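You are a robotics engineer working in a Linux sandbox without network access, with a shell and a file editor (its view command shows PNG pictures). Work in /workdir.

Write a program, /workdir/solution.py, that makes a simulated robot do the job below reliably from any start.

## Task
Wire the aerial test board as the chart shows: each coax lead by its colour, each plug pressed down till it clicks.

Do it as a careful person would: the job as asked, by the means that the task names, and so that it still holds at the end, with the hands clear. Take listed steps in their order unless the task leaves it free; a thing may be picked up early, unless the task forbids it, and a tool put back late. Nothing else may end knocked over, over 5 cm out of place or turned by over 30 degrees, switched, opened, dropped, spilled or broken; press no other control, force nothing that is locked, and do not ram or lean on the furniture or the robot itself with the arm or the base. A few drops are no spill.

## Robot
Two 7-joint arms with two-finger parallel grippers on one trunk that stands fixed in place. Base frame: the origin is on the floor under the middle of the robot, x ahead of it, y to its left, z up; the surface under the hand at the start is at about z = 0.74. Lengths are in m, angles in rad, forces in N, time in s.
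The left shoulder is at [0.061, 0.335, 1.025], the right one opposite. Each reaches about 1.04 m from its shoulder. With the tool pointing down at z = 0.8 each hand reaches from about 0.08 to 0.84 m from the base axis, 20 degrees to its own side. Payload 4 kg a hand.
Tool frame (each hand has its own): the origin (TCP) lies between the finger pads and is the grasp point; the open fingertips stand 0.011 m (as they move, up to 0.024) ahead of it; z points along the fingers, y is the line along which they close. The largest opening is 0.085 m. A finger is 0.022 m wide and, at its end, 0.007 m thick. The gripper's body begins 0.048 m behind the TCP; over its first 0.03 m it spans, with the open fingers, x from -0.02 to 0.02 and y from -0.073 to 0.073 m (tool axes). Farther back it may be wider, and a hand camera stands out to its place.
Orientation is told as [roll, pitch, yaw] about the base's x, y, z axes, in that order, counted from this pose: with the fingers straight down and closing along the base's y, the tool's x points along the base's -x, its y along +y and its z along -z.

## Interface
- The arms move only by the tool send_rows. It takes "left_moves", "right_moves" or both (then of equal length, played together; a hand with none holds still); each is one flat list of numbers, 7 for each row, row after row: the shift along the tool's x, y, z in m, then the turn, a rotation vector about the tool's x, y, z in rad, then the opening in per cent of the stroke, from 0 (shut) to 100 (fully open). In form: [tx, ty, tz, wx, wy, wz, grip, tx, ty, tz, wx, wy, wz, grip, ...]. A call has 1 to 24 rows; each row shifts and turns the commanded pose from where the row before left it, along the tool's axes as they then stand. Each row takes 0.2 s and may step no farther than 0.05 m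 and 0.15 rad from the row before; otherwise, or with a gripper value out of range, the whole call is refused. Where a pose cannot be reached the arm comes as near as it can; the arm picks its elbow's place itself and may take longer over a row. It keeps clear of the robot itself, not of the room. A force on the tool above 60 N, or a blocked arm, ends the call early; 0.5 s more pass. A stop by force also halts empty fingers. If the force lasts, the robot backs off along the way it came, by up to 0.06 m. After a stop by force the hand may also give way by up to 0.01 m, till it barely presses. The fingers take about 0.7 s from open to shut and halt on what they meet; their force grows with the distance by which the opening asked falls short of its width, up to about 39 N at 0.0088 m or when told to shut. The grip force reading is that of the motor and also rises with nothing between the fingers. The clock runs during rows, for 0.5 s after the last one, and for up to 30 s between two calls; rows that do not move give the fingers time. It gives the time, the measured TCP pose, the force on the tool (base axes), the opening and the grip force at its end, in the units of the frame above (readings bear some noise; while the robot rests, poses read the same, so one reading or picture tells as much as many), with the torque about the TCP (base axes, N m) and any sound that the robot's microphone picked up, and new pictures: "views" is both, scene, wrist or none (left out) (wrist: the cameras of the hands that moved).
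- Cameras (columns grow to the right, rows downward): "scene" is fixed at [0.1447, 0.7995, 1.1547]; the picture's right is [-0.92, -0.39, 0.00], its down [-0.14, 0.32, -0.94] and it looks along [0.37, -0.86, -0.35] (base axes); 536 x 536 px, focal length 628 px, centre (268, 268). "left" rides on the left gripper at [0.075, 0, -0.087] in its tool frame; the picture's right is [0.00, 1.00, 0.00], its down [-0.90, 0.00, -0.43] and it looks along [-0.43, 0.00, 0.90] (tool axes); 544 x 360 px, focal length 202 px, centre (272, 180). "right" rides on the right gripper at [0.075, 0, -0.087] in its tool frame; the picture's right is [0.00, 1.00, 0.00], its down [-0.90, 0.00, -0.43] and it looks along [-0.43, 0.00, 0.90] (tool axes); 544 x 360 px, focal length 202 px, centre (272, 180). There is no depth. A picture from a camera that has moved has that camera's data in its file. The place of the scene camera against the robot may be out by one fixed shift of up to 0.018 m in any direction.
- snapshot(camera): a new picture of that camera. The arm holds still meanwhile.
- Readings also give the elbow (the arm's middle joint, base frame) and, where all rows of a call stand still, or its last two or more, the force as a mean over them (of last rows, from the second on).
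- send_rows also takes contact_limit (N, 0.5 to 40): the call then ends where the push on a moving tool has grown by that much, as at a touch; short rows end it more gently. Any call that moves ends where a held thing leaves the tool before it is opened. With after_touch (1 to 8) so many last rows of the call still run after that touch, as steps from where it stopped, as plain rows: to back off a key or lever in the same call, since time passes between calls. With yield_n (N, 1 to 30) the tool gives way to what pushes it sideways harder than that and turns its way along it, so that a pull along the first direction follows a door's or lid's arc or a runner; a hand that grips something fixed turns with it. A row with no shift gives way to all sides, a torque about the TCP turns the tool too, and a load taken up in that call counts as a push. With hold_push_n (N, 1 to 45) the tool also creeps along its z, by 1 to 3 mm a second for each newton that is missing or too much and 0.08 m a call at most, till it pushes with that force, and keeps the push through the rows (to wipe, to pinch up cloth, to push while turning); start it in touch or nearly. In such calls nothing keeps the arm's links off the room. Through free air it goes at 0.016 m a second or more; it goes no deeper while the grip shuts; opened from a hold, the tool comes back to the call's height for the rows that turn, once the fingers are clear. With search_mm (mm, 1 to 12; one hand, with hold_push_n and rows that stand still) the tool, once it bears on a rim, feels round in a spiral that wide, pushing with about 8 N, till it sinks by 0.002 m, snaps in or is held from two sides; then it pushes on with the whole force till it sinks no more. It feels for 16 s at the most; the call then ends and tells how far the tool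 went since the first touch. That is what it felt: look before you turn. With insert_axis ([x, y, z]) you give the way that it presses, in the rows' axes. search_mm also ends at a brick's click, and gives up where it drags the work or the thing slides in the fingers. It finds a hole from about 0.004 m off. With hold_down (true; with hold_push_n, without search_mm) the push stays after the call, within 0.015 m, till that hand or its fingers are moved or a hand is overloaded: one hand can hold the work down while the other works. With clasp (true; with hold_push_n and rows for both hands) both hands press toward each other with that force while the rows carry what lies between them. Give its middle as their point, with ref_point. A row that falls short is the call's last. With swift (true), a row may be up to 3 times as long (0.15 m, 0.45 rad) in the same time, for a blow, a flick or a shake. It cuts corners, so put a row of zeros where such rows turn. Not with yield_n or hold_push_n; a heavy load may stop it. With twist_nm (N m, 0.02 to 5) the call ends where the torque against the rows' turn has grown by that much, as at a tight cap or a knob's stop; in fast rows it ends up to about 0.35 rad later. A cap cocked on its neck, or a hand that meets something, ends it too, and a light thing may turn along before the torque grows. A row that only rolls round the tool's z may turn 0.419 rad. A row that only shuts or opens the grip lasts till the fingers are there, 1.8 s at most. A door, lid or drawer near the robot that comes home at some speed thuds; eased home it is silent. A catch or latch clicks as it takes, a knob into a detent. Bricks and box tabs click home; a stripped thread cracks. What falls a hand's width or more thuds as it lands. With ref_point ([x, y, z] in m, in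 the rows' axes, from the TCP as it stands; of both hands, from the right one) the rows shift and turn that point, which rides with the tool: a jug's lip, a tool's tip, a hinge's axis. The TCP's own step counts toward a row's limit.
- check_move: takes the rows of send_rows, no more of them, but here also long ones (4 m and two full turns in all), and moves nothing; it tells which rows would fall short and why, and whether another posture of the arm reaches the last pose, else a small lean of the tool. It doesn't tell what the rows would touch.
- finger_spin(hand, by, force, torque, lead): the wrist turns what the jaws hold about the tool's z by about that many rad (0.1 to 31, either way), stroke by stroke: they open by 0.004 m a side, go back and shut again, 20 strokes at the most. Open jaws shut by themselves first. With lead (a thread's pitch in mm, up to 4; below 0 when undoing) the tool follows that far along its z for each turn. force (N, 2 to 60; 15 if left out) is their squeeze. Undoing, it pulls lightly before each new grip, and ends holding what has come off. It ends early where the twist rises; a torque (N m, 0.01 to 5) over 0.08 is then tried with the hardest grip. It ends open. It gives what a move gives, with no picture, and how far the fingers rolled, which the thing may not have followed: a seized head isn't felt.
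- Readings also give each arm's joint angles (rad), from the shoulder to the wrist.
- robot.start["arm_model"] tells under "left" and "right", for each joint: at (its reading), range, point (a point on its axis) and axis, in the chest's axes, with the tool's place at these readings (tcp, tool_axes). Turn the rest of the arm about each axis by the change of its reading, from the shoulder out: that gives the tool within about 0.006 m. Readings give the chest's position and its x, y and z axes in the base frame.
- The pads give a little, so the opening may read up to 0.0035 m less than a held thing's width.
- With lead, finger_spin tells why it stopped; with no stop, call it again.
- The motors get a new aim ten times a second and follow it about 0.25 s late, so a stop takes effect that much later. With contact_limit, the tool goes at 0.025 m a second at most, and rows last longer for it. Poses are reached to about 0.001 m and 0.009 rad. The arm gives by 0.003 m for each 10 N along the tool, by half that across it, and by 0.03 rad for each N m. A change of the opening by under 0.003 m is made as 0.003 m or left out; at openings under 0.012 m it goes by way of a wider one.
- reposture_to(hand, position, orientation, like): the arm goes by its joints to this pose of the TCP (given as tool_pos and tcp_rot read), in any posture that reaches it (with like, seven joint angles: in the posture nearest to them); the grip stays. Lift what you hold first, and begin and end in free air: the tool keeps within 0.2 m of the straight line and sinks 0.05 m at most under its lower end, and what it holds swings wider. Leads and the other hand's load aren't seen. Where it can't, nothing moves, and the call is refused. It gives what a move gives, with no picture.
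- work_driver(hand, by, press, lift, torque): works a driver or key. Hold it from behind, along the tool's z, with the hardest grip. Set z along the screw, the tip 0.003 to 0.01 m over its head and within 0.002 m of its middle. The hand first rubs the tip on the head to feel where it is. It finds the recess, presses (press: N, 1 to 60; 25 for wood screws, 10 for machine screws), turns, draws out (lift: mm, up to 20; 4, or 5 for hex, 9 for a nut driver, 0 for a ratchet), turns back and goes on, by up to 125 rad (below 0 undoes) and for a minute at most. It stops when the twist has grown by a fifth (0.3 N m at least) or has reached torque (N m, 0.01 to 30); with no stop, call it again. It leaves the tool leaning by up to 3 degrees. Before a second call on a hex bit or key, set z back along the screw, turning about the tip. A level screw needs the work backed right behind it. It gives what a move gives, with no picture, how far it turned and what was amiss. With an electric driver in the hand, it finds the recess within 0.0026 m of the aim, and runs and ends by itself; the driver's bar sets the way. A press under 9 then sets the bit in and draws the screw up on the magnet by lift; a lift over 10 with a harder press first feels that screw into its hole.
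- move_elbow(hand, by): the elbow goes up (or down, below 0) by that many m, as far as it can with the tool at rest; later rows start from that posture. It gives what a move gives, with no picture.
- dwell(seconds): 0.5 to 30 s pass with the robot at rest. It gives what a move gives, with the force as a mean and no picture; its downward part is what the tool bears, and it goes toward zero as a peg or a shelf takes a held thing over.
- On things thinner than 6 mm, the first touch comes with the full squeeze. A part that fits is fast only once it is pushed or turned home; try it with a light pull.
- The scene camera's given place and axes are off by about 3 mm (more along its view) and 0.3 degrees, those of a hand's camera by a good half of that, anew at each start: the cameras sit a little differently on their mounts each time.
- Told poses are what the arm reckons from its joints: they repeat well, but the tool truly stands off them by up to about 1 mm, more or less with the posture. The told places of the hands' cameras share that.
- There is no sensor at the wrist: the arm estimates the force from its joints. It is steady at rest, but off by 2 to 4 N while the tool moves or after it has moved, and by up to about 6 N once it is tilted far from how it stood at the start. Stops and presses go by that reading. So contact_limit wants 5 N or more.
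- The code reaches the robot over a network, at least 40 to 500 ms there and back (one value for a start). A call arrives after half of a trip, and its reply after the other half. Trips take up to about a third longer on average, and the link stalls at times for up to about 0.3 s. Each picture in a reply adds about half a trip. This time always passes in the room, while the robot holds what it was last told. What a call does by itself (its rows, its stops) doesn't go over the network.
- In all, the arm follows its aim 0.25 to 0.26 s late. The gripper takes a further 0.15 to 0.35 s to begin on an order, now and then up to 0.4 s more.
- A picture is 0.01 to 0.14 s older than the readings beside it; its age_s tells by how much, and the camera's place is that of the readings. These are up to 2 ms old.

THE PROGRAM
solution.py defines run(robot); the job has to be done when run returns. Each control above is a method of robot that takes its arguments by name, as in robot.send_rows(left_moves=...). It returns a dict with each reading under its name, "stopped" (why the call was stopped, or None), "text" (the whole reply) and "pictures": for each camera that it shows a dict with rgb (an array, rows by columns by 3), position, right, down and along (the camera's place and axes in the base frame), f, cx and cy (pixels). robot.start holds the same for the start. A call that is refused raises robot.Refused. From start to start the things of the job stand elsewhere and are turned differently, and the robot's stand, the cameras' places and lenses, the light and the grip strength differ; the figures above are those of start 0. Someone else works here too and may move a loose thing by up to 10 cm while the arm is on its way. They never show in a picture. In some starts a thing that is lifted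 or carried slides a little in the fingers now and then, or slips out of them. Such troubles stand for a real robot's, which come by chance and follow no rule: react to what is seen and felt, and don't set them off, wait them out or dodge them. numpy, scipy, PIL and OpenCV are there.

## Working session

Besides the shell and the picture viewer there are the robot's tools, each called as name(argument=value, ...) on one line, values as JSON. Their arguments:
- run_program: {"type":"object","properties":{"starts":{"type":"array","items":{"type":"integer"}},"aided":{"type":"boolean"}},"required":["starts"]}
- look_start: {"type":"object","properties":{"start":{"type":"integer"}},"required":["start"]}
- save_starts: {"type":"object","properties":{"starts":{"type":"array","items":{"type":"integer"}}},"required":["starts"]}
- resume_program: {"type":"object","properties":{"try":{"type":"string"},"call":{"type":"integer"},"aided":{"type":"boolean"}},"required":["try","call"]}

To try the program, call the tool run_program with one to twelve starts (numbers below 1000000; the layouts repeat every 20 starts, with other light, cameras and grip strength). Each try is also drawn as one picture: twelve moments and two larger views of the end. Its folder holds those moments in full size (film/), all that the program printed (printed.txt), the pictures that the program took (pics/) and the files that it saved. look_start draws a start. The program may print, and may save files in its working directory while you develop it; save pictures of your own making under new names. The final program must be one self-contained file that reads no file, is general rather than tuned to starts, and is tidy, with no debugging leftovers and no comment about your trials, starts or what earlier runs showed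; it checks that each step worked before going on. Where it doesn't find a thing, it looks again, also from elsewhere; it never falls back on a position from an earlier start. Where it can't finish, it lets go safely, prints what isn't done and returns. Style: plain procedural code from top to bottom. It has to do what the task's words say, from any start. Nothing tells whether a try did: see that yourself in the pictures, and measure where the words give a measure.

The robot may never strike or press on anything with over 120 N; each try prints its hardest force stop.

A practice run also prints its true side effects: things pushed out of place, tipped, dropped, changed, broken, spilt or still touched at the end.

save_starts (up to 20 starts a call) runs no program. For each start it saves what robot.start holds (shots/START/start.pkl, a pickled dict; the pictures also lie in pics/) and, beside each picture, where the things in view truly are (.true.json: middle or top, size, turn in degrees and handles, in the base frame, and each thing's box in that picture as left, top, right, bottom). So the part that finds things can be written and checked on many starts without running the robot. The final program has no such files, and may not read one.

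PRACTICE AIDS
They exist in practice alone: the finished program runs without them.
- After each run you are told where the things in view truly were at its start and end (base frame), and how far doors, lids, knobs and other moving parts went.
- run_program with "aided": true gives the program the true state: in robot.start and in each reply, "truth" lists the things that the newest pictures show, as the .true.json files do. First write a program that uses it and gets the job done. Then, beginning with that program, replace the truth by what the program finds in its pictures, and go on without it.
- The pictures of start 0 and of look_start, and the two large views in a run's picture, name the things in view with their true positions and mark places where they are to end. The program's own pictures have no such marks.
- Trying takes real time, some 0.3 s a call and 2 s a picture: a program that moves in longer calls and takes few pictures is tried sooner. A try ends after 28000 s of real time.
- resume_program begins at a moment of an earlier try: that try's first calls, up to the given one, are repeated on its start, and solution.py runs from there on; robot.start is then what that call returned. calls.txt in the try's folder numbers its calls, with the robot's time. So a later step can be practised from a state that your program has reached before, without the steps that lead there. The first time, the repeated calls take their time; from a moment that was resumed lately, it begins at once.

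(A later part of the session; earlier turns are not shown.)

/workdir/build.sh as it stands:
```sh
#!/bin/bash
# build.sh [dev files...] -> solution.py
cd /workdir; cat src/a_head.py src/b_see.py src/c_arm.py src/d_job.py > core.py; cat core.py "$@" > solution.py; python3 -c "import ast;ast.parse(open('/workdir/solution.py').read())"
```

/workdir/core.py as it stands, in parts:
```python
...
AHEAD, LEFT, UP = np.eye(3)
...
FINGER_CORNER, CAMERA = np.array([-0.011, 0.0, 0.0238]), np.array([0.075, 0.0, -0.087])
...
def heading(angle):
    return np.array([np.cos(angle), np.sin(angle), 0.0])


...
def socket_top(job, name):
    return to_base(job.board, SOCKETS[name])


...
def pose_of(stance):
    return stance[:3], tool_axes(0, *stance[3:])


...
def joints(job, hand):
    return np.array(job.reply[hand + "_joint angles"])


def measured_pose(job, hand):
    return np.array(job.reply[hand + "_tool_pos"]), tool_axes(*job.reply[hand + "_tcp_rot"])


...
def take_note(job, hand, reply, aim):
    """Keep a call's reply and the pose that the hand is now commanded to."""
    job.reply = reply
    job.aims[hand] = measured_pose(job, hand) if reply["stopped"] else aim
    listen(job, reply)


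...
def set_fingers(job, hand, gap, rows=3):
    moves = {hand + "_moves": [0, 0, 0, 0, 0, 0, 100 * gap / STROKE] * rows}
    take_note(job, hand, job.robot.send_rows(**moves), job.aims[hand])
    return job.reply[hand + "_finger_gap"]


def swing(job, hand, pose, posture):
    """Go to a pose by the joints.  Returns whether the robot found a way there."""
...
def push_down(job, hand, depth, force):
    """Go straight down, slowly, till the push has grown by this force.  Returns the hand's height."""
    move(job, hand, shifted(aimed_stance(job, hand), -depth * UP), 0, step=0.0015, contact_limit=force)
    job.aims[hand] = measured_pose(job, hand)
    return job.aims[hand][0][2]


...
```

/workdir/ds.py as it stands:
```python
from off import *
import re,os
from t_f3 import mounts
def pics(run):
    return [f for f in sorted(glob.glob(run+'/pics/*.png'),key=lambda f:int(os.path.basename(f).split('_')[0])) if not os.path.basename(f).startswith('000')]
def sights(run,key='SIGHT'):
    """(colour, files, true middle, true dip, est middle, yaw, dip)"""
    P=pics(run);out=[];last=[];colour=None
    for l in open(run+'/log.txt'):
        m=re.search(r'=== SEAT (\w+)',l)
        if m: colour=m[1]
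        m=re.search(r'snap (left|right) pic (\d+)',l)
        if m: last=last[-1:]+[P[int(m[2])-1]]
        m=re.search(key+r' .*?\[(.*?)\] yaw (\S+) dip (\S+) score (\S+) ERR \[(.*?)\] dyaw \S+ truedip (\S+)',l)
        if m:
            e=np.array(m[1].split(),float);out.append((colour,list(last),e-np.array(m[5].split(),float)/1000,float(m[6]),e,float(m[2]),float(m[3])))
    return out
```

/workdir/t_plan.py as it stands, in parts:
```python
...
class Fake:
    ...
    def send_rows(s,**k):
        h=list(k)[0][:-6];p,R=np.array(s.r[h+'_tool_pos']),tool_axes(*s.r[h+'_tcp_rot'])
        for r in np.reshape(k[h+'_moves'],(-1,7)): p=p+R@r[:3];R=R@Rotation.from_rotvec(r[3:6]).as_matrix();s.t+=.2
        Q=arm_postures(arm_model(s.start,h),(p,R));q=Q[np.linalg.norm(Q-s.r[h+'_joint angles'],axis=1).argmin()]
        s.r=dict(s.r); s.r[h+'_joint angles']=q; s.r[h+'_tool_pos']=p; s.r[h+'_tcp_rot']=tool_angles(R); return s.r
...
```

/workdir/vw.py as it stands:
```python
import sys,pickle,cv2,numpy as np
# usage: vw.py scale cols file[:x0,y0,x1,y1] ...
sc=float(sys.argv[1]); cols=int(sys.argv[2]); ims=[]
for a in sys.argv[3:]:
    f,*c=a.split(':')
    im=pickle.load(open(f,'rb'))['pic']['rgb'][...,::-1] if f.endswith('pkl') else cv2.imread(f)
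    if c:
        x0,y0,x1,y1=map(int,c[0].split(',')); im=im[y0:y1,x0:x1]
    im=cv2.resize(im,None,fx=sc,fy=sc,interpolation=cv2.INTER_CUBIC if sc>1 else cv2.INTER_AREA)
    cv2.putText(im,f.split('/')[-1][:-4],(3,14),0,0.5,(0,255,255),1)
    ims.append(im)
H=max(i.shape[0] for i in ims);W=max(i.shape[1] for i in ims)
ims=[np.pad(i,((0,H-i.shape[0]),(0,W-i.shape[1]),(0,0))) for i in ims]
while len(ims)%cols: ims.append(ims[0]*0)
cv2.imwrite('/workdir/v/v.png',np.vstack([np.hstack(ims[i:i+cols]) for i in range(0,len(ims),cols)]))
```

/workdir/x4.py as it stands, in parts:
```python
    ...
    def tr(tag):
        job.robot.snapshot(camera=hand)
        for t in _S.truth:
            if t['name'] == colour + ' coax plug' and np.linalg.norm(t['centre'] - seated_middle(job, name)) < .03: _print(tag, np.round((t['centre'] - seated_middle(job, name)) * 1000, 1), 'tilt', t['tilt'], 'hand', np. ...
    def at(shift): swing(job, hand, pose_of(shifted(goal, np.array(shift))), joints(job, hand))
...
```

```bash
cd /workdir; cat dev.py x1.py x4.py; cat pp.py; cat ed.py; ls runs | tail -30
```

```text
# ================================================================ DEV HOOKS
import time as _time, pickle as _pickle, traceback as _tb
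np.set_printoptions(precision=4, suppress=True, linewidth=200)
_LOG = open('log.txt', 'w')
_S = SimpleNamespace(t=0, n=0, pic=0, job=None, plan=None, truth=[], t0=_time.time(), colour=None)
WATCH = False
def log(*a): print(f'[{_S.t:6.1f} #{_S.n}]', *a, file=_LOG, flush=True)
def _tp(colour):
    return [(np.array(t['centre']), t['yaw'] - 90, 90 - t['tilt']) for t in _S.truth if t['name'] == colour + ' coax plug']
def _fmt(p): return f'{p.middle} yaw {np.degrees(np.arctan2(p.axis[1], p.axis[0])):.0f} dip {-np.degrees(np.arcsin(p.axis[2])):.0f} score {p.score:.2f}'
def _err(p, colour):
    T = _tp(colour)
    if not T: return ''
    c, y, d = min(T, key=lambda t: np.linalg.norm(t[0] - p.middle))
    return f' ERR {np.round((p.middle - c) * 1000, 1)} dyaw {np.degrees(wrap(np.arctan2(p.axis[1], p.axis[0]) - np.radians(y))):.0f} truedip {d}'
class _Proxy:
    def __init__(s, robot): s._r = robot; s.start = robot.start; s.Refused = robot.Refused
    def __getattr__(s, name):
        def call(**k):
            try: r = getattr(s._r, name)(**k)
            except s.Refused as e: log('REFUSED', name, e); raise
            _S.n += 1; _S.t = r.get('time_s', _S.t)
            if r.get('pictures'):
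                _S.truth = r.get('truth', []); _S.pic += 1
            extra = [l for l in r['text'].split('\n') if l and not l.startswith(('left_', 'right_', 'chest', 'time_s')) and 'joints allow' not in l]
            h = k.get('hand') or ('left' if 'left_moves' in k else 'right')
            if name == 'snapshot': log('   snap', k['camera'], 'pic', _S.pic, [l for l in extra if 'heard' in l])
            else:
                dq = np.abs(np.array(r[h + '_joint angles']) - k['like']).max() if 'like' in k else 0
                log('  ', name[:4], h[0], r[h + '_tool_pos'], np.degrees(r[h + '_tcp_rot']).round(), 'F', r[h + '_ft_force'], 'gap', r[h + '_finger_gap'], 'G', r[h + '_grasp_force'], f'dq{dq:.2f}' if dq > .2 else '', ' | '.join(extra)[:400], 'Q', np.round(r[h + '_joint angles'], 2))
            return r
        return call
def _wrapf(name, before=None, after=None):
    f = globals()[name]
    def g(*a, **k):
        if before: before(*a, **k)
        r = f(*a, **k)
        if after: after(r, *a, **k)
        return r
    globals()[name] = g
def _inhand(job, hand, cam):
    cam and listen(job, job.robot.snapshot(camera=cam)); p, R = measured_pose(job, hand); plan = _S.plan
    st = grasp_stance(plan.plug, plan.lean, plan.side); want = (plan.plug.middle - st[:3]) @ pose_of(st)[1]
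    for c, y, d in _tp(_S.colour):
        if np.linalg.norm(c - p) < 0.04: log('INHAND off', np.round(((c - p) @ R - want) * 1000, 1), 'dip', d, 'want %.0f' % np.degrees(plan.lean - tool_angles(R)[1]))
        else: log('OTHER', c, 'rel', (c - p) @ turned(UP, tool_angles(R)[2]), 'yaw', y, 'dip', d)
def _a_board(r, job): _S.job = job; log('BOARD', job.board, job.mounts)
_wrapf('find_board', after=_a_board)
_wrapf('fit_board', after=lambda r, *a: log('fit_board', r[0], r[2]))
_wrapf('match_chart', after=lambda r, *a: log('match_chart', r, [t for t in _S.truth if 'chart' in t['name']]))
_wrapf('find_plugs', after=lambda r, job, v, c: [log('FOUND', c, _fmt(p) + _err(p, c)) for p in r] or log('FOUND none', c, _tp(c)))
def _b_seat(job, colour, *a):
    _S.colour = colour; _pickle.dump(({k: v[-4:] if k == 'views' else v for k, v in vars(job).items() if k != 'robot'}, _S.n), open(f'state_{_S.n}.pkl', 'wb')); log('=== SEAT', colour, 'real %.0f' % (_time.time() - _S.t0))
_wrapf('advance_lead', before=_b_seat)
def _a_plan(p, job, *a):
    _S.plan = p
    if not p: return log('PLAN NONE')
    log('PLAN', p.hand, p.socket, 'tilt', p.tilt, 'cost %.1f lean %.0f gyaw %.0f yaw %.0f gap %.3f' % (p.cost, *np.degrees([p.lean, p.side, p.goal[4]]), p.gap), 'land', p.landing if p.landing is None else p.landing[:2], 'plug', p.plug.middle, 'bend %.0f' % np.degrees(wrap(p.bend)), 'top', socket_top(job, p.socket)[:2] if p.socket else '')
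_wrapf('choose_plan', after=_a_plan)
_wrapf('seat_again', before=lambda job, c, n, *a: log('AGAIN', c, n))
_wrapf('sight_plug', after=lambda r, job, c, plan: log('SIGHT', _fmt(plan.plug) + _err(plan.plug, c)))
def _a_pick(r, job, plan):
    if WATCH: _inhand(job, plan.hand, plan.hand)
_wrapf('pick_up', after=_a_pick)
def _a_swing(r, job, hand, *a):
    if WATCH > 1 and holds_plug(job, hand): _inhand(job, hand, 'scene')
_wrapf('swing', after=_a_swing)
def _a_slide(r, job, c, plan): log('SLIDE %.1f' % (r * 1000)); _inhand(job, plan.hand, None)
_wrapf('slide_in_hand', after=_a_slide)
_wrapf('plug_shift', after=lambda r, v, c, m, a: log('shift', _S.colour, m, np.round(r, 4)))
for _n in ('feel_for_hole', 'rock_in'): _wrapf(_n, before=lambda *a, n=_n: log(n.upper(), a[2:]))
_wrapf('press_home', after=lambda r, job, c, plan: log('PRESSED off', np.round((measured_pose(job, plan.hand)[0] - plan.goal[:3]) * 1000 + [0, 0, 10], 1)))
_wrapf('check_sockets', after=lambda r, job: log('CHECKED', len(job.seated), job.raised))
_print = print
def print(*a, **k):
    if not k: log('PRINT', *a)
    _print(*a, **k)
_run = run
RESUME = None
def _resume(robot):
    state, _S.n = _pickle.load(open(RESUME, 'rb')); job = SimpleNamespace(robot=robot, **state); _S.job = job
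    job.bends = getattr(job, 'bends', {n: 0 for n in SOCKETS}); wire_board(job); [rest(job, h) for h in HANDS]; print('left', [unwired(job, c) for c in job.wiring])
def run(robot):
    try: (_resume if RESUME else _run)(_Proxy(robot))
    except Exception: log(_tb.format_exc()); raise
    finally: log('END real %.0f' % (_time.time() - _S.t0))
WATCH = 1
_S.bad = 0
MAXBAD = 3
def _count(*a):
    _S.bad += 1
    if _S.bad > MAXBAD: log('GIVE UP'); raise SystemExit
_wrapf('seat_again', before=_count)
_p2 = print
def print(*a, **k):
    _p2(*a, **k)
    if not k: _count()
CASE = ('/workdir/runs/017_start6/state_149.pkl', 'left', 45, 30, 'source OUT', 'yellow')
MODE = 'boot'
def run(robot):
    f, hand, lean, yaw, name, colour = CASE
    state, _ = _pickle.load(open(f, 'rb')); job = SimpleNamespace(robot=_Proxy(robot), **state)
    job.reply = robot.start; job.aims = {h: measured_pose(job, h) for h in HANDS}
    goal = over_socket(job, name, np.radians(lean), np.radians(yaw), 0)
    def tr(tag):
        job.robot.snapshot(camera=hand)
        for t in _S.truth:
            if t['name'] == colour + ' coax plug' and np.linalg.norm(t['centre'] - seated_middle(job, name)) < .03: _print(tag, np.round((t['centre'] - seated_middle(job, name)) * 1000, 1), 'tilt', t['tilt'], 'hand', np.round((measured_pose(job, hand)[0] - goal[:3]) * 1000, 1), job.reply[hand + '_finger_gap'], job.reply[hand + '_ft_force'], job.clicks)
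    def at(shift): swing(job, hand, pose_of(shifted(goal, np.array(shift))), joints(job, hand))
    tr('start')
    at([0, 0, -0.007]); tr('centred')
    set_fingers(job, hand, 0.02, 5); tr('open')
    at([0, 0, -0.005]); tr('centred')
    set_fingers(job, hand, 0, 6); tr('shut')
    push_down(job, hand, 0.012, 25); tr('pushed')
    set_fingers(job, hand, 0.03, 5); tr('free')
import sys,re,glob,numpy as np
# per-plug summary: pp.py run... ; one line per advance_lead
SH={'amplifier ':'amp','earth block ':'ear','splitter ':'spl','source ':'src','meter ':'met'}
def arr(s): return np.array(s.split(),float)
W=lambda a:(a+180)%360-180
ONLYBAD='-b' in sys.argv
for a in [x for x in sys.argv[1:] if x[0]!='-']:
  for f in sorted(glob.glob(f'runs/{a}*/log.txt')):
    print('##',f.split('/')[1]);txt=open(f).read();prev=None
    for blk in re.split(r'(?=\[ *[\d.]+ #\d+\] === SEAT)',txt)[1:]:
        m=re.match(r'\[ *[\d.]+ #(\d+)\] === SEAT (\w+)',blk);out=[f'#{m[1]} {m[2][:3]}'];c=m[2];bad=False
        n=len(re.findall(r'FOUND',blk));first=True
        for l in blk.split('\n'):
            if (m:=re.search(r'FOUND none',l)): out.append('-')
            elif (m:=re.search(r'FOUND \w+ \[(.*?)\] yaw (\S+) dip (\S+)',l)):
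                if prev and prev[0]==c and first:
                    d=arr(m[1])[:2]-prev[1];out.append('[r%.2f b%+.0f t%+.0f d%s]'%(np.hypot(*d),W(np.degrees(np.arctan2(d[1],d[0]))-prev[2]),W(float(m[2])-prev[2]),m[3]));first=False
            elif 'PLAN NONE' in l: out.append('NONE');bad=True
            elif (m:=re.search(r'PLAN (\w)\w+ (.*?) tilt (\S+) cost (\S+) lean (\S+) gyaw (\S+) yaw (\S+) gap \S+ land (None|\[.*?\]).*bend (\S+) top ?(?:\[(.*?)\])?',l)):
                s=m[2]
                for k,v in SH.items(): s=s.replace(k,v)
                o=f'{m[1].upper()} {s.replace(" ","")} c{m[4]} {m[5]}/{m[6]}>{m[7]}';prev=None
                if m[8]!='None' and m[10]:
                    d=arr(m[8][1:-1])-arr(m[10]);b=np.degrees(np.arctan2(d[1],d[0]));o+=' land%.0f nat%+.0f'%(b,W(float(m[7])+float(m[9])-b));prev=(c,arr(m[10]),b)
                out.append(o)
            elif 'AGAIN' in l: out.append('AGAIN');bad=True
            elif (m:=re.search(r'SLIDE (\S+)',l)):
                if abs(float(m[1]))>3: out.append('s'+m[1])
            elif 'FEEL_' in l: out.append('F')
            elif 'ROCK_' in l: out.append('R')
            elif (m:=re.search(r'PRESSED off \[(.*?)\]',l)): out.append('OK%.0f'%arr(m[1])[2])
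            elif (m:=re.search(r'PRINT (?:\w+ lead: )?(?:the )?(.*)',l)): out.append('!'+m[1][:32]);bad=True
            elif 'CHECKED' in l: out.append(l[l.index('CHECKED'):][:60])
            elif 'REFUSED' in l: out.append('REF');bad=True
            elif (m:=re.search(r'#(\d+)\].*(pop|thud|Error|left the tool|above 60|blocked)',l)): out.append(m[2]+'#'+m[1]);bad=True
        if bad or not ONLYBAD: print(' '.join(out))
def sub(f,a,b):
    s=open(f).read(); assert s.count(a)==1,(f,a,s.count(a)); open(f,'w').write(s.replace(a,b))
def cut(f,a,b,new):
    s=open(f).read(); i,j=s.index(a),(s.index(b) if b else len(s)); assert i<j; open(f,'w').write(s[:i]+new+s[j:])
A,B,C,D=('src/'+x for x in('a_head.py','b_see.py','c_arm.py','d_job.py'))
002_start0
003_start0
004_start0
005_start0
006_start0
007_start0
008_start0
009_start0
010_start0
011_start0
012_start0
012_start1
012_start4
013_start1
014_start1
015_start0
015_start1
015_start2
015_start4
015_start7
015_start8
017_start0
017_start1
017_start2
017_start4
017_start6
017_start8
018_start6
019_start6
```

View /workdir/start0/pics/000_scene.png

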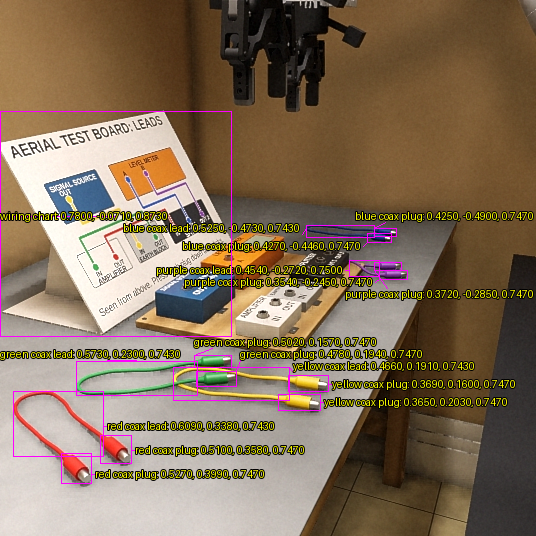

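```bash
cd /workdir; python3 pp.py 017; ls runs/017_start6 runs/017_start6/film | head -60; cat pic.py | head -40; cat ctx.py
```

```text
## 017_start0
#22 pur R metB c2.2 38/24>-15 land-90 nat-15 OK-2
#52 pur [r0.13 b+7 t-18 d19] NONE AGAIN R splOUT2 c2.0 45/-60>-60 land-102 nat-3 pop#64 OK-0
#80 pur [r0.10 b+26 t+3 d21] R metB c2.9 31/81>105 F R s-5.0 F R s-4.0 F R !plug did not click
#139 pur R metB c3.3 31/70>90 F OK-1
#169 blu R splOUT1 c2.4 38/-4>-45 land-108 nat-27 OK-2
#203 blu [r0.14 b+6 t-42 d34] R metA c2.4 45/30>-60 pop#222 F F F OK-2 pop#246 CHECKED 2 {}
#260 blu - - - AGAIN R splOUT1 c3.8 45/-30>-90 land-60 nat+30 pop#288 OK-1
#318 blu [r0.16 b+12 t-3 d-0] NONE
## 017_start1
#21 pur R splOUT2 c4.2 45/19>-105 land-48 nat+33 OK-2
#52 pur [r0.15 b-6 t+43 d16] L metB c1.8 45/175>-120 OK-1
#85 blu R splOUT1 c3.1 38/-5>-30 land-90 nat-30 OK-2
#119 blu [r0.17 b+2 t-18 d44] R metA c3.3 45/72>-60 F OK-1 pop#152 CHECKED 3 {}
#167 yel - - - - - L srcOUT c2.1 45/1>15 land90 nat+15 s4.5 F R s3.5 F R s-3.5 R !plug did not click
#259 yel [r0.24 b-6 t+97 d-0] L srcOUT c3.3 38/21>30 land90 nat+30 OK1
#289 yel [r0.10 b-23 t+38 d38] L earIN c6.6 38/-50>45 OK-1
#322 red L ampOUT c2.7 45/13>15 land108 nat-3 OK-2
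#357 red [r0.18 b-33 t+9 d23] L splIN c6.5 38/-61>0 pop#380 F R R s-3.5 R !plug did not click CHECKED 5 {}
#423 red L splIN c5.7 38/-29>0 pop#447 R R R !plug did not click CHECKED 4 {}
#489 red L splIN c5.9 45/-24>0 OK-1
#522 gre L ampIN c8.9 31/-34>-75 land36 nat-21 !plug was not gripped cleanly
## 017_start2
#21 pur R splOUT2 c1.9 45/-14>-105 land-36 nat+21 F OK-8
#54 pur [r0.12 b-11 t+51 d18] R metB c2.1 38/-165>135 REF REF REF REF REF REF REF REF REF REF REF REF REF F OK-7
#95 blu R splOUT1 c2.5 38/15>-45 land-108 nat-27 OK-1
#130 blu [r0.15 b+8 t-42 d20] R metA c2.4 38/30>-60 s8.5 OK-1
#159 yel - - - - L srcOUT c0.9 38/2>30 land120 nat+0 OK-0
#220 yel [r0.17 b-31 t+12 d31] L earIN c6.2 45/-48>15 OK-1
#251 red L ampOUT c2.0 45/10>15 land102 nat+3 OK-1
#284 red [r0.13 b-22 t+28 d14] L splIN c6.6 38/-50>0 pop#303 OK-1 CHECKED 6 {'meter B': np.float64(0.009999999999999997)}
#327 gre L ampIN c5.0 31/-1>-135 land108 nat+27 OK-1
#363 gre [r0.09 b+33 t-16 d35] L earOUT c3.3 38/-87>0 F OK-3 CHECKED 8 {'meter B': np.float64(0.006499999999999994)}
#413 pur AGAIN R splOUT2 c4.6 45/135>75 land-36 nat+21 pop#422 s4.5 OK5
#437 pur [r0.12 b-7 t-67 d7] R metB c1.7 31/77>120 F OK0
#467 yel - - - - AGAIN L srcOUT c7.0 45/0>-45 land72 nat-12 pop#500 pop#502 OK-2 CHECKED 7 {'source OUT': np.float64(0.0074999999999999945), 
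#532 yel AGAIN L srcOUT c4.5 45/-60>-15 land78 nat+27 pop#541 s8.5 F s9.5 F R F R !plug did not click
## 017_start4
#20 pur - R metB c2.4 38/-9>-30 land-102 nat-18 OK-5
#55 pur [r0.13 b+16 t-49 d32] NONE AGAIN R splOUT2 c2.6 45/-90>-90 land-90 nat-30 pop#67 F OK-9
#90 pur [r0.18 b+12 t-29 d17] R metB c1.8 45/61>135 F OK-8
#122 blu R splOUT1 c5.9 45/63>-105 land-48 nat+33 OK-8
#157 blu [r0.17 b+16 t+57 d8] NONE AGAIN R splOUT1 c3.6 45/-90>-105 land-60 nat+30 pop#171 pop#173 OK-8 !checking the sockets: the right  CHECKED 2 {}
#190 blu [r0.17 b-3 t+38 d-0] NONE
## 017_start6
#22 pur R splOUT2 c0.8 38/-14>-45 land-108 nat-27 F OK-1
#54 pur [r0.12 b+15 t-48 d28] R metB c2.3 45/24>-60 OK-0
#82 blu R splOUT1 c2.3 45/-4>-30 land-108 nat-12 OK-1
#118 blu [r0.13 b+14 t-42 d17] R metA c4.5 38/30>-60 F OK0
#149 yel - L srcOUT c1.5 45/20>30 land96 nat+24 F R s-6.5 F R s-7.0 F R !plug did not click
#212 yel [r0.26 b-7 t+109 d-0] L srcOUT c6.4 38/25>30 land96 nat+24 OK-1
#243 yel [r0.14 b+9 t+42 d26] L earIN c6.2 38/-42>45 OK-1
#272 red L ampOUT c5.3 45/-12>-135 land114 nat+21 OK-0
#305 red [r0.12 b+32 t-23 d16] R splIN c2.5 45/-89>-15 OK-0
#340 gre L ampIN c5.1 45/-33>-135 land108 nat+27 OK-0
#375 gre [r0.09 b+61 t-19 d15] R earOUT c3.6 45/-90>0 F OK-2 !checking the sockets: the left a CHECKED 10 {'splitter IN': np.float64(0.006999999999999994)}
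#433 red AGAIN R splIN c4.4 45/-15>0 pop#444 s7.5 OK7 !checking the sockets: the left a
## 017_start8
#22 pur R splOUT2 c5.3 45/-16>-105 land-42 nat+27 OK-1
#53 pur [r0.14 b-7 t+47 d18] L metB c1.6 45/-175>-135 OK-0
#85 blu R splOUT1 c2.4 45/-5>-30 land-108 nat-12 OK-2
#122 blu [r0.12 b+9 t-50 d47] L metA c7.2 45/22>-60 F R F OK-2 pop#165 CHECKED 3 {'meter B': np.float64(0.007999999999999995)}
#179 yel - L srcOUT c0.9 45/16>30 land108 nat+12 OK-1
#223 yel [r0.11 b-22 t+46 d24] L earIN c2.2 38/-26>45 OK-2
#251 red L splIN c4.2 45/-8>-15 land-102 nat-3 OK-0
#287 red [r0.15 b+26 t-24 d22] NONE AGAIN R splIN c5.1 45/-30>-30 land-108 nat+3 pop#303 OK-1
#319 red [r0.14 b+16 t-41 d26] NONE AGAIN L ampOUT c6.3 45/-15>-135 land108 nat+27 pop#337 OK0
#356 red - [r0.07 b-144 t-86 d22] R splIN c9.7 38/-160>-30 pop#391 pop#393 F OK-2 CHECKED 5 {'meter B': np.float64(0.009499999999999996)}
#421 gre L ampIN c3.7 38/10>-135 land108 nat+27 OK-1
#455 gre [r0.08 b+42 t-36 d14] NONE AGAIN L ampIN c3.8 45/-135>-135 land108 nat+27 pop#473 OK0
#489 gre [r0.09 b+28 t-37 d15] R earOUT c4.2 45/-109>0 !plug was not gripped cleanly
runs/017_start6:
calls.txt
film
film.png
log.txt
pics
printed.txt
solution.py
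state_118.pkl
state_149.pkl
state_212.pkl
state_22.pkl
state_243.pkl
state_272.pkl
state_305.pkl
state_340.pkl
state_375.pkl
state_433.pkl
state_54.pkl
state_82.pkl

runs/017_start6/film:
00_0s.png
01_38s.png
02_71s.png
03_110s.png
04_156s.png
05_226s.png
06_285s.png
07_418s.png
08_572s.png
09_709s.png
10_829s.png
11_949s.png
import sys,os,re
from ds import pics
# pic.py scale cols run:call[:crop] ... -> the last picture at or before a call
fs=[]
for a in sys.argv[3:]:
    run,call,*crop=a.split(':');P=pics('runs/'+run);k=None
    for l in open(f'runs/{run}/log.txt'):
        m=re.search(r'#(\d+)\].*snap \w+ pic (\d+)',l)
        if m and int(m[1])<=int(call): k=int(m[2])
    fs.append(':'.join([P[k-1]]+crop))
os.system(f'python3 vw.py {sys.argv[1]} {sys.argv[2]} '+' '.join(fs))
import sys,re
# ctx.py run pattern nth before after
f=f'runs/{sys.argv[1]}/log.txt'; L=open(f).read().split('\n')
idx=[i for i,l in enumerate(L) if re.search(sys.argv[2],l)]
i=idx[int(sys.argv[3])]
for l in L[max(0,i-int(sys.argv[4])):i+1+int(sys.argv[5])]:
    l=re.sub(r'array|\s+(?=\s)|Q \[.*','',l); l=re.sub(r'^\[ ?[\d.]+ (#\d+)\]',r'\1',l)
    if 'snap' in l and 'heard' not in l and '-p' not in sys.argv: continue
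    print(l[:200])
```

View /workdir/runs/017_start6/film.png

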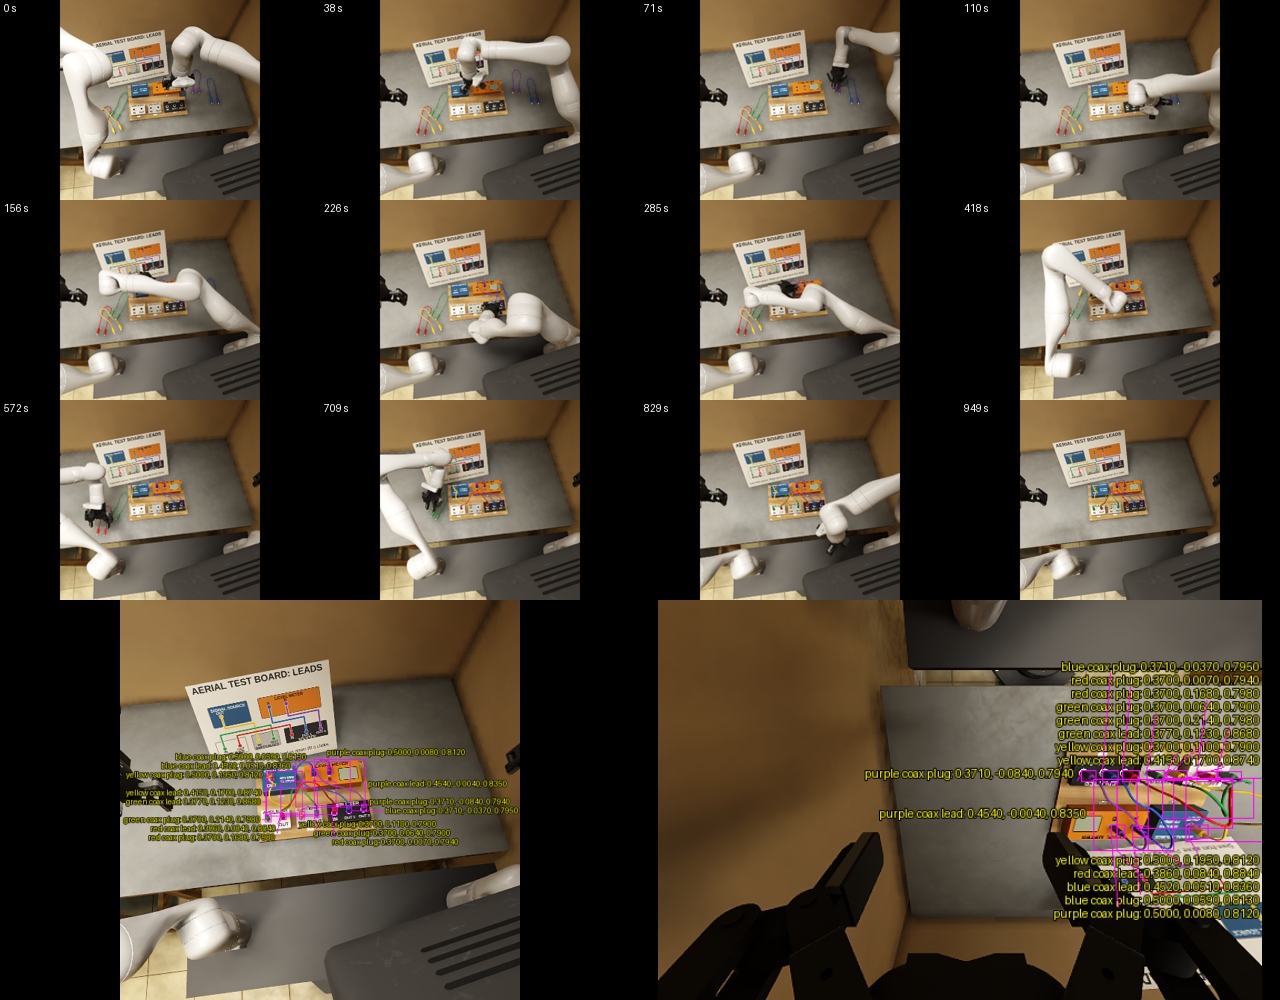

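```bash
cd /workdir; python3 - <<'E'
s=open('x4.py').read()
i=s.index("    tr('start')")
s=s[:i]+'''    tr('start')
    at([0, 0, -0.004]); tr('centred')
    set_fingers(job, hand, 0.022, 5); tr('open')
    R = pose_of(goal)[1]; top = socket_top(job, name)
    st = np.r_[top + (0.041 - 0.004) * UP - R @ (FINGER_CORNER * [-1, 1, 1]), goal[3:]]
    swing(job, hand, pose_of(st), joints(job, hand)); tr('up')
    set_fingers(job, hand, 0, 6); tr('shut')
    push_down(job, hand, 0.010, 15); tr('pushed')
    push_down(job, hand, 0.016, 30); tr('pushed')
    set_fingers(job, hand, 0.03, 5); tr('free')
'''
open('x4.py','w').write(s)
E
./build.sh dev.py x4.py; python3 ctx.py 017_start6 'FEEL_' 2 8 22
```

```text
#177 send l [0.4832, 0.1854, 0.854] [ 0. -45. 30.] F [0.7, 1.8, 0.3] gap 0.0153 
#178 shift yellow [0.4991 0.1946 0.84 ] [0.0015 0.8306]
#178 SLIDE 1.5
#178 OTHER [0.49 0.316 0.761] rel [ 0.0708 0.11 -0.093 ] yaw -208.0 dip 51
#178 INHAND off [-0.7 -0.1 0.7] dip 84 want 90
#179 send l [0.4839, 0.1848, 0.8424] [ 0. -45. 30.] F [-0.2, 0.6, 2.5] gap 0.0153 
#180 send l [0.4839, 0.1852, 0.8358] [ 0. -45. 30.] F [0.1, 0.9, 2.5] gap 0.0148 stopped in row 10 (left hand): the force on the tool changed by as much as was asked; the commanded pose now lies on th
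#180 FEEL_FOR_HOLE (3,)
#181 send l [0.4842, 0.1891, 0.8296] [ -1. -46. 27.] F [-1.9, -2.8, 7.8] gap 0.0148 the left tool went since the first touch: [0.0002, 0.004, -0.0061] 
#182 send l [0.485, 0.1875, 0.8297] [ -0. -46. 30.] F [0.9, -1.0, 11.1] gap 0.0148 
#183 send l [0.4867, 0.1878, 0.8215] [ -1. -48. 31.] F [0.3, 1.1, 0.5] gap 0.0148 stopped in row 16 (left hand): the force on the tool changed by as much as was asked; the commanded pose now lies on t
#183 ROCK_IN ()
#184 send l [0.4865, 0.1876, 0.8213] [ -1. -48. 31.] F [-1.5, 1.2, 9.0] gap 0.0148 
#185 send l [0.4878, 0.188, 0.8384] [ 0. -47. 31.] F [-1.2, 0.4, 0.3] gap 0.0148 
#186 send l [0.4847, 0.1866, 0.8507] [ 0. -44. 30.] F [-0.6, 1.4, -0.1] gap 0.0148 
#187 shift yellow [0.5004 0.1956 0.8364] [-0.0065 0.8631]
#187 SLIDE -6.5
#187 OTHER [0.498 0.305 0.761] rel [ 0.0702 0.0963 -0.0897] yaw -219.0 dip 53
#187 INHAND off [-6.5 0.1 -5.7] dip 79 want 89
#188 send l [0.485, 0.186, 0.8312] [ 0. -44. 30.] F [0.4, 1.4, 1.3] gap 0.0148 
#189 send l [0.4846, 0.1857, 0.8276] [ -0. -45. 30.] F [0.2, 1.0, 2.4] gap 0.0148 stopped in row 7 (left hand): the force on the tool changed by as much as was asked; the commanded pose now lies on th
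#189 FEEL_FOR_HOLE (5,)
#190 send l [0.4876, 0.1879, 0.8243] [ 0. -45. 30.] F [0.1, 0.0, 2.1] gap 0.0148 the left tool went since the first touch: [0.0025, 0.002, -0.003] | stopped in row 5 (left hand): it sank and bears aga
#191 send l [0.4874, 0.1878, 0.8242] [ 0. -45. 30.] F [1.4, 1.1, 5.3] gap 0.0148 
#192 send l [0.487, 0.1878, 0.8224] [ 0. -46. 30.] F [1.2, -0.1, 1.7] gap 0.0148 stopped in row 12 (left hand): the force on the tool changed by as much as was asked; the commanded pose now lies on th
#192 ROCK_IN ()
#193 send l [0.4868, 0.1877, 0.822] [ -0. -46. 30.] F [0.7, 3.6, 11.0] gap 0.0148 
#194 send l [0.486, 0.1867, 0.8373] [ -0. -45. 30.] F [0.5, -0.4, -0.6] gap 0.0148 
#195 send l [0.4829, 0.1851, 0.8497] [ 0. -44. 30.] F [0.2, 0.9, -0.2] gap 0.0148 
```

resume_program(try="017_start6", call=181, aided=true)

```text
start 6: the program ran to its end; ended at 384 s after 15 calls; force stops 0; side effects: none; picture: runs/020_start6/film.png
truly, at the start (base frame, m): yellow coax lead middle [0.352, 0.382, 0.75]; yellow coax plug middle [0.263, 0.35, 0.747], turned -70.0 degrees; yellow coax plug middle [0.278, 0.309, 0.747], turned -70.0 degrees; green coax lead middle [0.446, 0.291, 0.743]; green coax plug middle [0.373, 0.357, 0.747], turned -127.0 degrees; green coax plug middle [0.346, 0.322, 0.747], turned -127.0 degrees; red coax lead middle [0.36, 0.401, 0.743]; blue coax lead middle [0.483, -0.317, 0.743]; blue coax plug middle [0.386, -0.289, 0.747], turned -93.0 degrees; blue coax plug middle [0.38, -0.332, 0.747], turned -94.0 degrees; purple coax lead middle [0.568, -0.228, 0.743]; purple coax plug middle [0.475, -0.184, 0.747], turned -104.0 degrees; purple coax plug middle [0.468, -0.225, 0.747], turned -104.0 degrees; wiring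 chart middle [0.685, 0.183, 0.873], turned -82.0 degrees
truly, at the end (base frame, m): yellow coax lead middle [0.549, 0.266, 0.857]; yellow coax plug middle [0.501, 0.302, 0.76], turned -126.0 degrees; yellow coax plug middle [0.502, 0.196, 0.817], turned -67.0 degrees; green coax lead middle [0.446, 0.291, 0.743]; green coax plug middle [0.373, 0.357, 0.748], turned -127.0 degrees; green coax plug middle [0.346, 0.322, 0.747], turned -127.0 degrees; red coax lead middle [0.361, 0.401, 0.743]; red coax plug middle [0.259, 0.401, 0.748], turned -101.0 degrees; blue coax lead middle [0.452, 0.051, 0.836]; blue coax plug middle [0.371, -0.037, 0.795], turned -118.0 degrees; blue coax plug middle [0.5, 0.059, 0.813], turned -122.0 degrees; purple coax lead middle [0.454, -0.004, 0.835]; purple coax plug middle [0.371, -0.084, 0.794], turned -141.0 degrees; purple coax plug middle [0.5, 0.008, 0.812], turned -125.0 degrees; wiring chart middle [0.685, 0.183, 0.873], turned -82.0 degrees
start [2.3 2.3 5. ] tilt 6 hand [ 0.   3.3 -6.4] 0.0148 [-1.9, -2.8, 7.8] 4
centred [2.3 2.3 6. ] tilt 6 hand [ 1.3  1.8 -5.9] 0.0148 [3.7, 3.0, -4.2] 4
open [2.3 2.3 6. ] tilt 6 hand [ 1.3  1.8 -5.9] 0.0216 [0.3, 1.5, -1.0] 4
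up [2.3 2.3 6. ] tilt 6 hand [ 7.7  5.2 23.7] 0.0216 [0.0, 0.5, -0.2] 4
shut [2.3 1.3 6. ] tilt 5 hand [ 7.9  5.  23.8] 0.006 [0.5, 0.4, -0.1] 4
pushed [2.3 1.3 5. ] tilt 5 hand [ 8.8  4.6 23.5] 0.006 [-0.5, 0.9, 1.4] 4
pushed [3.3 1.3 5. ] tilt 8 hand [10.1  3.7 22.2] 0.006 [-1.0, 1.8, 29.1] 4
free [2.3 1.3 5. ] tilt 5 hand [ 8.6  3.7 22.7] 0.03 [-0.1, 0.1, 1.2] 4
```

```bash
cd /workdir; python3 - <<'E'
s=open('x4.py').read()
i=s.index("    push_down(job, hand, 0.010, 15)")
s=s[:i]+'''    def rows(*way):
        r = np.c_[np.array(way, float) @ R, np.zeros((len(way), 4))]
        take_note(job, hand, job.robot.send_rows(**{hand + "_moves": r.ravel().tolist()}), None)
    h = heading(goal[4])
    rows(-0.003 * UP, -0.003 * UP); tr('down6')
    rows(-0.002 * UP); tr('down8')
    rows(-0.002 * UP); tr('down10')
    for k in range(7):
        rows(-0.001 * h); tr('back')
        if job.clicks > 4: break
    rows(0.004 * UP); tr('up')
    job.aims[hand] = measured_pose(job, hand)
    set_fingers(job, hand, 0.03, 5); tr('free')
'''
open('x4.py','w').write(s)
E
./build.sh dev.py x4.py
```

```text
(no output)
```

resume_program(try="017_start6", call=181, aided=true)

```text
start 6: the program ran to its end; ended at 387 s after 31 calls; force stops 0; side effects: none; picture: runs/021_start6/film.png
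truly, at the start (base frame, m): yellow coax lead middle [0.352, 0.382, 0.75]; yellow coax plug middle [0.263, 0.35, 0.747], turned -70.0 degrees; yellow coax plug middle [0.278, 0.309, 0.747], turned -70.0 degrees; green coax lead middle [0.446, 0.291, 0.743]; green coax plug middle [0.373, 0.357, 0.747], turned -127.0 degrees; green coax plug middle [0.346, 0.322, 0.747], turned -127.0 degrees; red coax lead middle [0.36, 0.401, 0.743]; blue coax lead middle [0.483, -0.317, 0.743]; blue coax plug middle [0.386, -0.289, 0.747], turned -93.0 degrees; blue coax plug middle [0.38, -0.332, 0.747], turned -94.0 degrees; purple coax lead middle [0.568, -0.228, 0.743]; purple coax plug middle [0.475, -0.184, 0.747], turned -104.0 degrees; purple coax plug middle [0.468, -0.225, 0.747], turned -104.0 degrees; wiring chart middle [0.685, 0.183, 0.873], turned -82.0 degrees
truly, at the end (base frame, m): yellow coax lead middle [0.542, 0.265, 0.859]; yellow coax plug middle [0.498, 0.302, 0.761], turned -124.0 degrees; yellow coax plug middle [0.5, 0.195, 0.812], turned -71.0 degrees; green coax lead middle [0.446, 0.291, 0.743]; green coax plug middle [0.373, 0.357, 0.748], turned -127.0 degrees; green coax plug middle [0.346, 0.322, 0.747], turned -127.0 degrees; red coax lead middle [0.361, 0.401, 0.743]; red coax plug middle [0.259, 0.401, 0.748], turned -101.0 degrees; blue coax lead middle [0.452, 0.051, 0.836]; blue coax plug middle [0.371, -0.037, 0.795], turned -118.0 degrees; blue coax plug middle [0.5, 0.059, 0.813], turned -122.0 degrees; purple coax lead middle [0.454, -0.004, 0.835]; purple coax plug middle [0.371, -0.084, 0.794], turned -141.0 degrees; purple coax plug middle [0.5, 0.008, 0.812], turned -125.0 degrees; wiring chart middle [0.685, 0.183, 0.873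], turned -82.0 degrees
start [2.3 2.3 5. ] tilt 6 hand [ 0.   3.3 -6.4] 0.0148 [-1.9, -2.8, 7.8] 4
centred [2.3 2.3 6. ] tilt 6 hand [ 1.3  1.5 -5.8] 0.0148 [3.5, 3.2, -4.2] 4
open [2.3 2.3 6. ] tilt 6 hand [ 1.2  1.5 -5.8] 0.0216 [0.3, 2.0, -1.3] 4
up [2.3 2.3 6. ] tilt 6 hand [ 7.9  5.  23.8] 0.0216 [-0.3, 1.6, 0.7] 4
shut [2.3 1.3 6. ] tilt 5 hand [ 8.1  4.9 23.7] 0.0056 [0.4, 1.0, 0.3] 4
down6 [2.3 1.3 6. ] tilt 6 hand [ 8.6  4.5 23.7] 0.0056 [-1.0, 1.9, 11.6] 4
down8 [2.3 1.3 6. ] tilt 7 hand [ 9.   4.  23.4] 0.0056 [-0.5, 2.5, 16.0] 4
down10 [3.3 1.3 5. ] tilt 8 hand [ 9.6  3.8 23.3] 0.0056 [-0.8, 2.1, 18.6] 4
back [3.3 1.3 5. ] tilt 8 hand [ 9.5  3.8 23.2] 0.0056 [1.1, 1.9, 18.2] 4
back [3.3 1.3 5. ] tilt 7 hand [ 9.1  3.7 23. ] 0.0056 [1.0, 1.5, 18.7] 4
back [2.3 0.3 5. ] tilt 5 hand [ 7.9  2.6 22.9] 0.0056 [2.0, 1.2, 17.2] 4
back [1.3 0.3 4. ] tilt 4 hand [ 6.4  2.3 22.3] 0.0052 [1.7, 0.8, 16.6] 4
back [1.3 0.3 4. ] tilt 3 hand [ 5.3  1.8 21.7] 0.0052 [2.0, 0.5, 16.8] 4
back [0.3 0.3 0. ] tilt 1 hand [ 3.6  1.7 18.2] 0.0052 [2.0, 0.1, 10.4] 5
up [0.3 0.3 0. ] tilt 1 hand [ 2.7  1.4 18.8] 0.0036 [0.9, 0.6, 5.1] 5
free [0.3 0.3 0. ] tilt 1 hand [ 2.7  1.5 17.5] 0.03 [0.0, 0.8, 2.8] 5
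```

```bash
cd /workdir; python3 ctx.py 017_start2 'REFUSED' 0 4 5 | cut -c1-260; grep -h "END real" runs/017*/log.txt; grep -m1 -A1 "REFUSED" runs/017_start2/log.txt | cut -c1-420; cat t_plan.py
```

```text
#70 send r [0.4989, -0.2751, 0.8128] [ -0. 22. -165.] F [0.1, -2.7, -0.1] gap 0.0149 
#71 INHAND off [-1.7 -0.2 -1.4] dip 18 want 16
#71 OTHER [ 0.42 -0.185 0.794] rel [ 0.0522 -0.1078 -0.0188] yaw 77.0 dip 89
#71 REFUSED reposture_to it found no way there; nothing moved
#72 send r [0.5089, -0.2629, 0.8287] [ -0. 18. -170.] F [0.0, -1.9, 0.1] gap 0.0149 
#72 REFUSED reposture_to it found no way there; nothing moved
#73 send r [0.5177, -0.2482, 0.8434] [ -0. 13. -177.] F [0.0, -2.7, 0.5] gap 0.0149 
#73 REFUSED reposture_to it found no way there; nothing moved
#74 send r [0.5291, -0.2346, 0.8597] [ -0. 9. 178.] F [0.3, -2.4, 0.6] gap 0.0149 
[ 724.5 #323] END real 547
[1036.7 #540] END real 823
[1381.7 #600] END real 1049
[ 464.1 #194] END real 352
[ 948.6 #460] END real 695
[1133.5 #514] END real 867
[ 154.4 #71] REFUSED reposture_to it found no way there; nothing moved
[ 158.6 #72]    send r [0.5089, -0.2629, 0.8287] [  -0.   18. -170.] F [0.0, -1.9, 0.1] gap 0.0149   Q [ 0.3   0.5   0.22  2.12 -0.53  0.25  0.54]
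from core import *
import core,pickle,time,json,sys
np.set_printoptions(precision=3,suppress=True,linewidth=170)
W={'red': ['amplifier OUT', 'splitter IN'], 'yellow': ['earth block IN', 'source OUT'], 'green': ['amplifier IN', 'earth block OUT'], 'blue': ['splitter OUT 1','meter A'], 'purple': ['splitter OUT 2','meter B']}
class Fake:
    class Refused(Exception): pass
    def __init__(s,st): s.start=st; s.r=dict(st); s.t=0; s.n=0
    def reposture_to(s,hand,position,orientation,like):
        s.t+=1+np.abs(np.array(like)-s.r[hand+'_joint angles']).max()/0.33; s.n+=1
        s.r=dict(s.r); s.r[hand+'_joint angles']=like; s.r[hand+'_tool_pos']=position; s.r[hand+'_tcp_rot']=orientation; return s.r
    def send_rows(s,**k):
        h=list(k)[0][:-6];p,R=np.array(s.r[h+'_tool_pos']),tool_axes(*s.r[h+'_tcp_rot'])
        for r in np.reshape(k[h+'_moves'],(-1,7)): p=p+R@r[:3];R=R@Rotation.from_rotvec(r[3:6]).as_matrix();s.t+=.2
        Q=arm_postures(arm_model(s.start,h),(p,R));q=Q[np.linalg.norm(Q-s.r[h+'_joint angles'],axis=1).argmin()]
        s.r=dict(s.r); s.r[h+'_joint angles']=q; s.r[h+'_tool_pos']=p; s.r[h+'_tcp_rot']=tool_angles(R); return s.r
def mkjob(i):
    st=pickle.load(open(f'shots/{i}/start.pkl','rb'));robot=Fake(st)
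    job = SimpleNamespace(robot=robot, reply=robot.start, clicks=0, pops=0, seated=set(), wiring=W, hints={}, views=[],arms={hand: arm_model(robot.start, hand) for hand in HANDS})
    job.aims = {hand: measured_pose(job, hand) for hand in HANDS}
    job.idle = {hand: arm_balls(job.arms[hand], joints(job, hand)[None])[0] for hand in HANDS}
    V=[develop(st['pictures'][h]) for h in HANDS];job.board=fit_board(match_board(V)[0],list(zip(HANDS,V)))[0]
    th=[t for c in('left','right','scene') for t in json.load(open(f'shots/{i}/pics/000_{c}.true.json'))['things']]
    ch=[t for t in th if 'chart' in t['name']]
    job.chart=job.board+[0.22,0,0]
    if ch: y=np.radians(ch[0]['yaw']+90);job.chart=np.r_[(ch[0]['centre']-0.096*heading(y))[:2],y]
    P={c:{tuple(t['centre']):t for t in th if t['name']==c+' coax plug'} for c in W}
    P={c:[SimpleNamespace(middle=np.array(t['centre'])+[0,0,0.0005],axis=plug_axis(np.radians(t['yaw']-90),np.radians(90-t['tilt'])),score=0.9,socket=None) for t in P[c].values()] for c in W}
    return job,P
if __name__=='__main__':
  for i in map(int,sys.argv[1:]):
    job,P=mkjob(i);print('\n',i,job.board[:2],end='')
    for h in HANDS: rest(job,h)
    for c in lead_order(job):
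        pl=P[c];CL={o:np.array([p.middle-x*p.axis for p in P[o] for x in np.arange(-.02,.14,.005)]).reshape(-1,3) for o in P if o==c or not set(W[o])&job.seated}
        for k in range(2):
            t=time.time();t0=job.robot.t;n0=job.robot.n
            try:
                if not pl: raise RuntimeError('unseen')
                plan=choose_plan(job,c,pl,socket_goals(job,c,CL,lambda:0),CL,lambda:0) or choose_plan(job,c,pl,table_goals(job,c,CL),CL,lambda:0)
                if not plan or not plan.socket: raise RuntimeError('relay '+str(plan and (plan.hand,round(plan.lean,2))))
                t1=time.time()-t
                take_turn(job,plan.hand);travel(job,plan.hand,grasp_stance(plan.plug,plan.lean,plan.side,HOVER),plan.posture);ta=job.robot.t-t0
                cs=carry_corners(job,plan);move(job,plan.hand,cs[0],0);follow(job,plan.hand,cs);move(job,plan.hand,plan.goal,0);let_go(job,plan.hand,.03)
                L=None if plan.landing is None else from_base(job.board,plan.landing)[:2]
                print(' '+c[0]+str(list(SOCKETS).index(plan.socket))+plan.hand[0].upper()+'%.1f/%.0f/%.0f>%.0f'%(plan.cost,*np.degrees([plan.lean,plan.side,plan.goal[4]]))+('' if L is None else '@%.2f,%.0f'%(L[0],np.degrees(wrap(np.arctan2(*(plan.landing-socket_top(job,plan.socket))[1::-1])-plan.goal[4]-plan.bend)))),end='')
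                if k==0:
                    d=unit((plan.landing-socket_top(job,plan.socket))*[1,1,0]);pl=[SimpleNamespace(middle=plan.landing-0.065*d+0.013*UP,axis=unit(d-0.3*UP),score=.9,socket=None)]
            except RuntimeError as e: print(' '+c[0]+'FAIL:'+str(e)[:24],end='');pl=[]
            job.seated.add(plan.socket if pl else W[c][k])
    print(' T%.0f'%job.robot.t,end='')
```

```bash
cd /workdir; python3 - <<'E'
s=open('x4.py').read()
i=s.index("    def rows(*way)")
s=s[:i]+'''    def rows(*way):
        r = np.c_[np.array(way, float) @ R, np.zeros((len(way), 4))]
        take_note(job, hand, job.robot.send_rows(**{hand + "_moves": r.ravel().tolist()}, hold_push_n=24, insert_axis=(-UP @ R).tolist()), None)
    h = heading(goal[4])
    rows(*[0 * h] * 5); tr('down')
    for d in (1, 1, -1, -1, -1, -1, -1, -1):
        rows(d * 0.001 * h, d * 0.001 * h, 0 * h); tr('sway')
        if job.clicks > 4: break
    job.aims[hand] = measured_pose(job, hand)
    set_fingers(job, hand, 0.03, 5); tr('free')
'''
open('x4.py','w').write(s)
E
./build.sh dev.py x4.py
```

```text
(no output)
```

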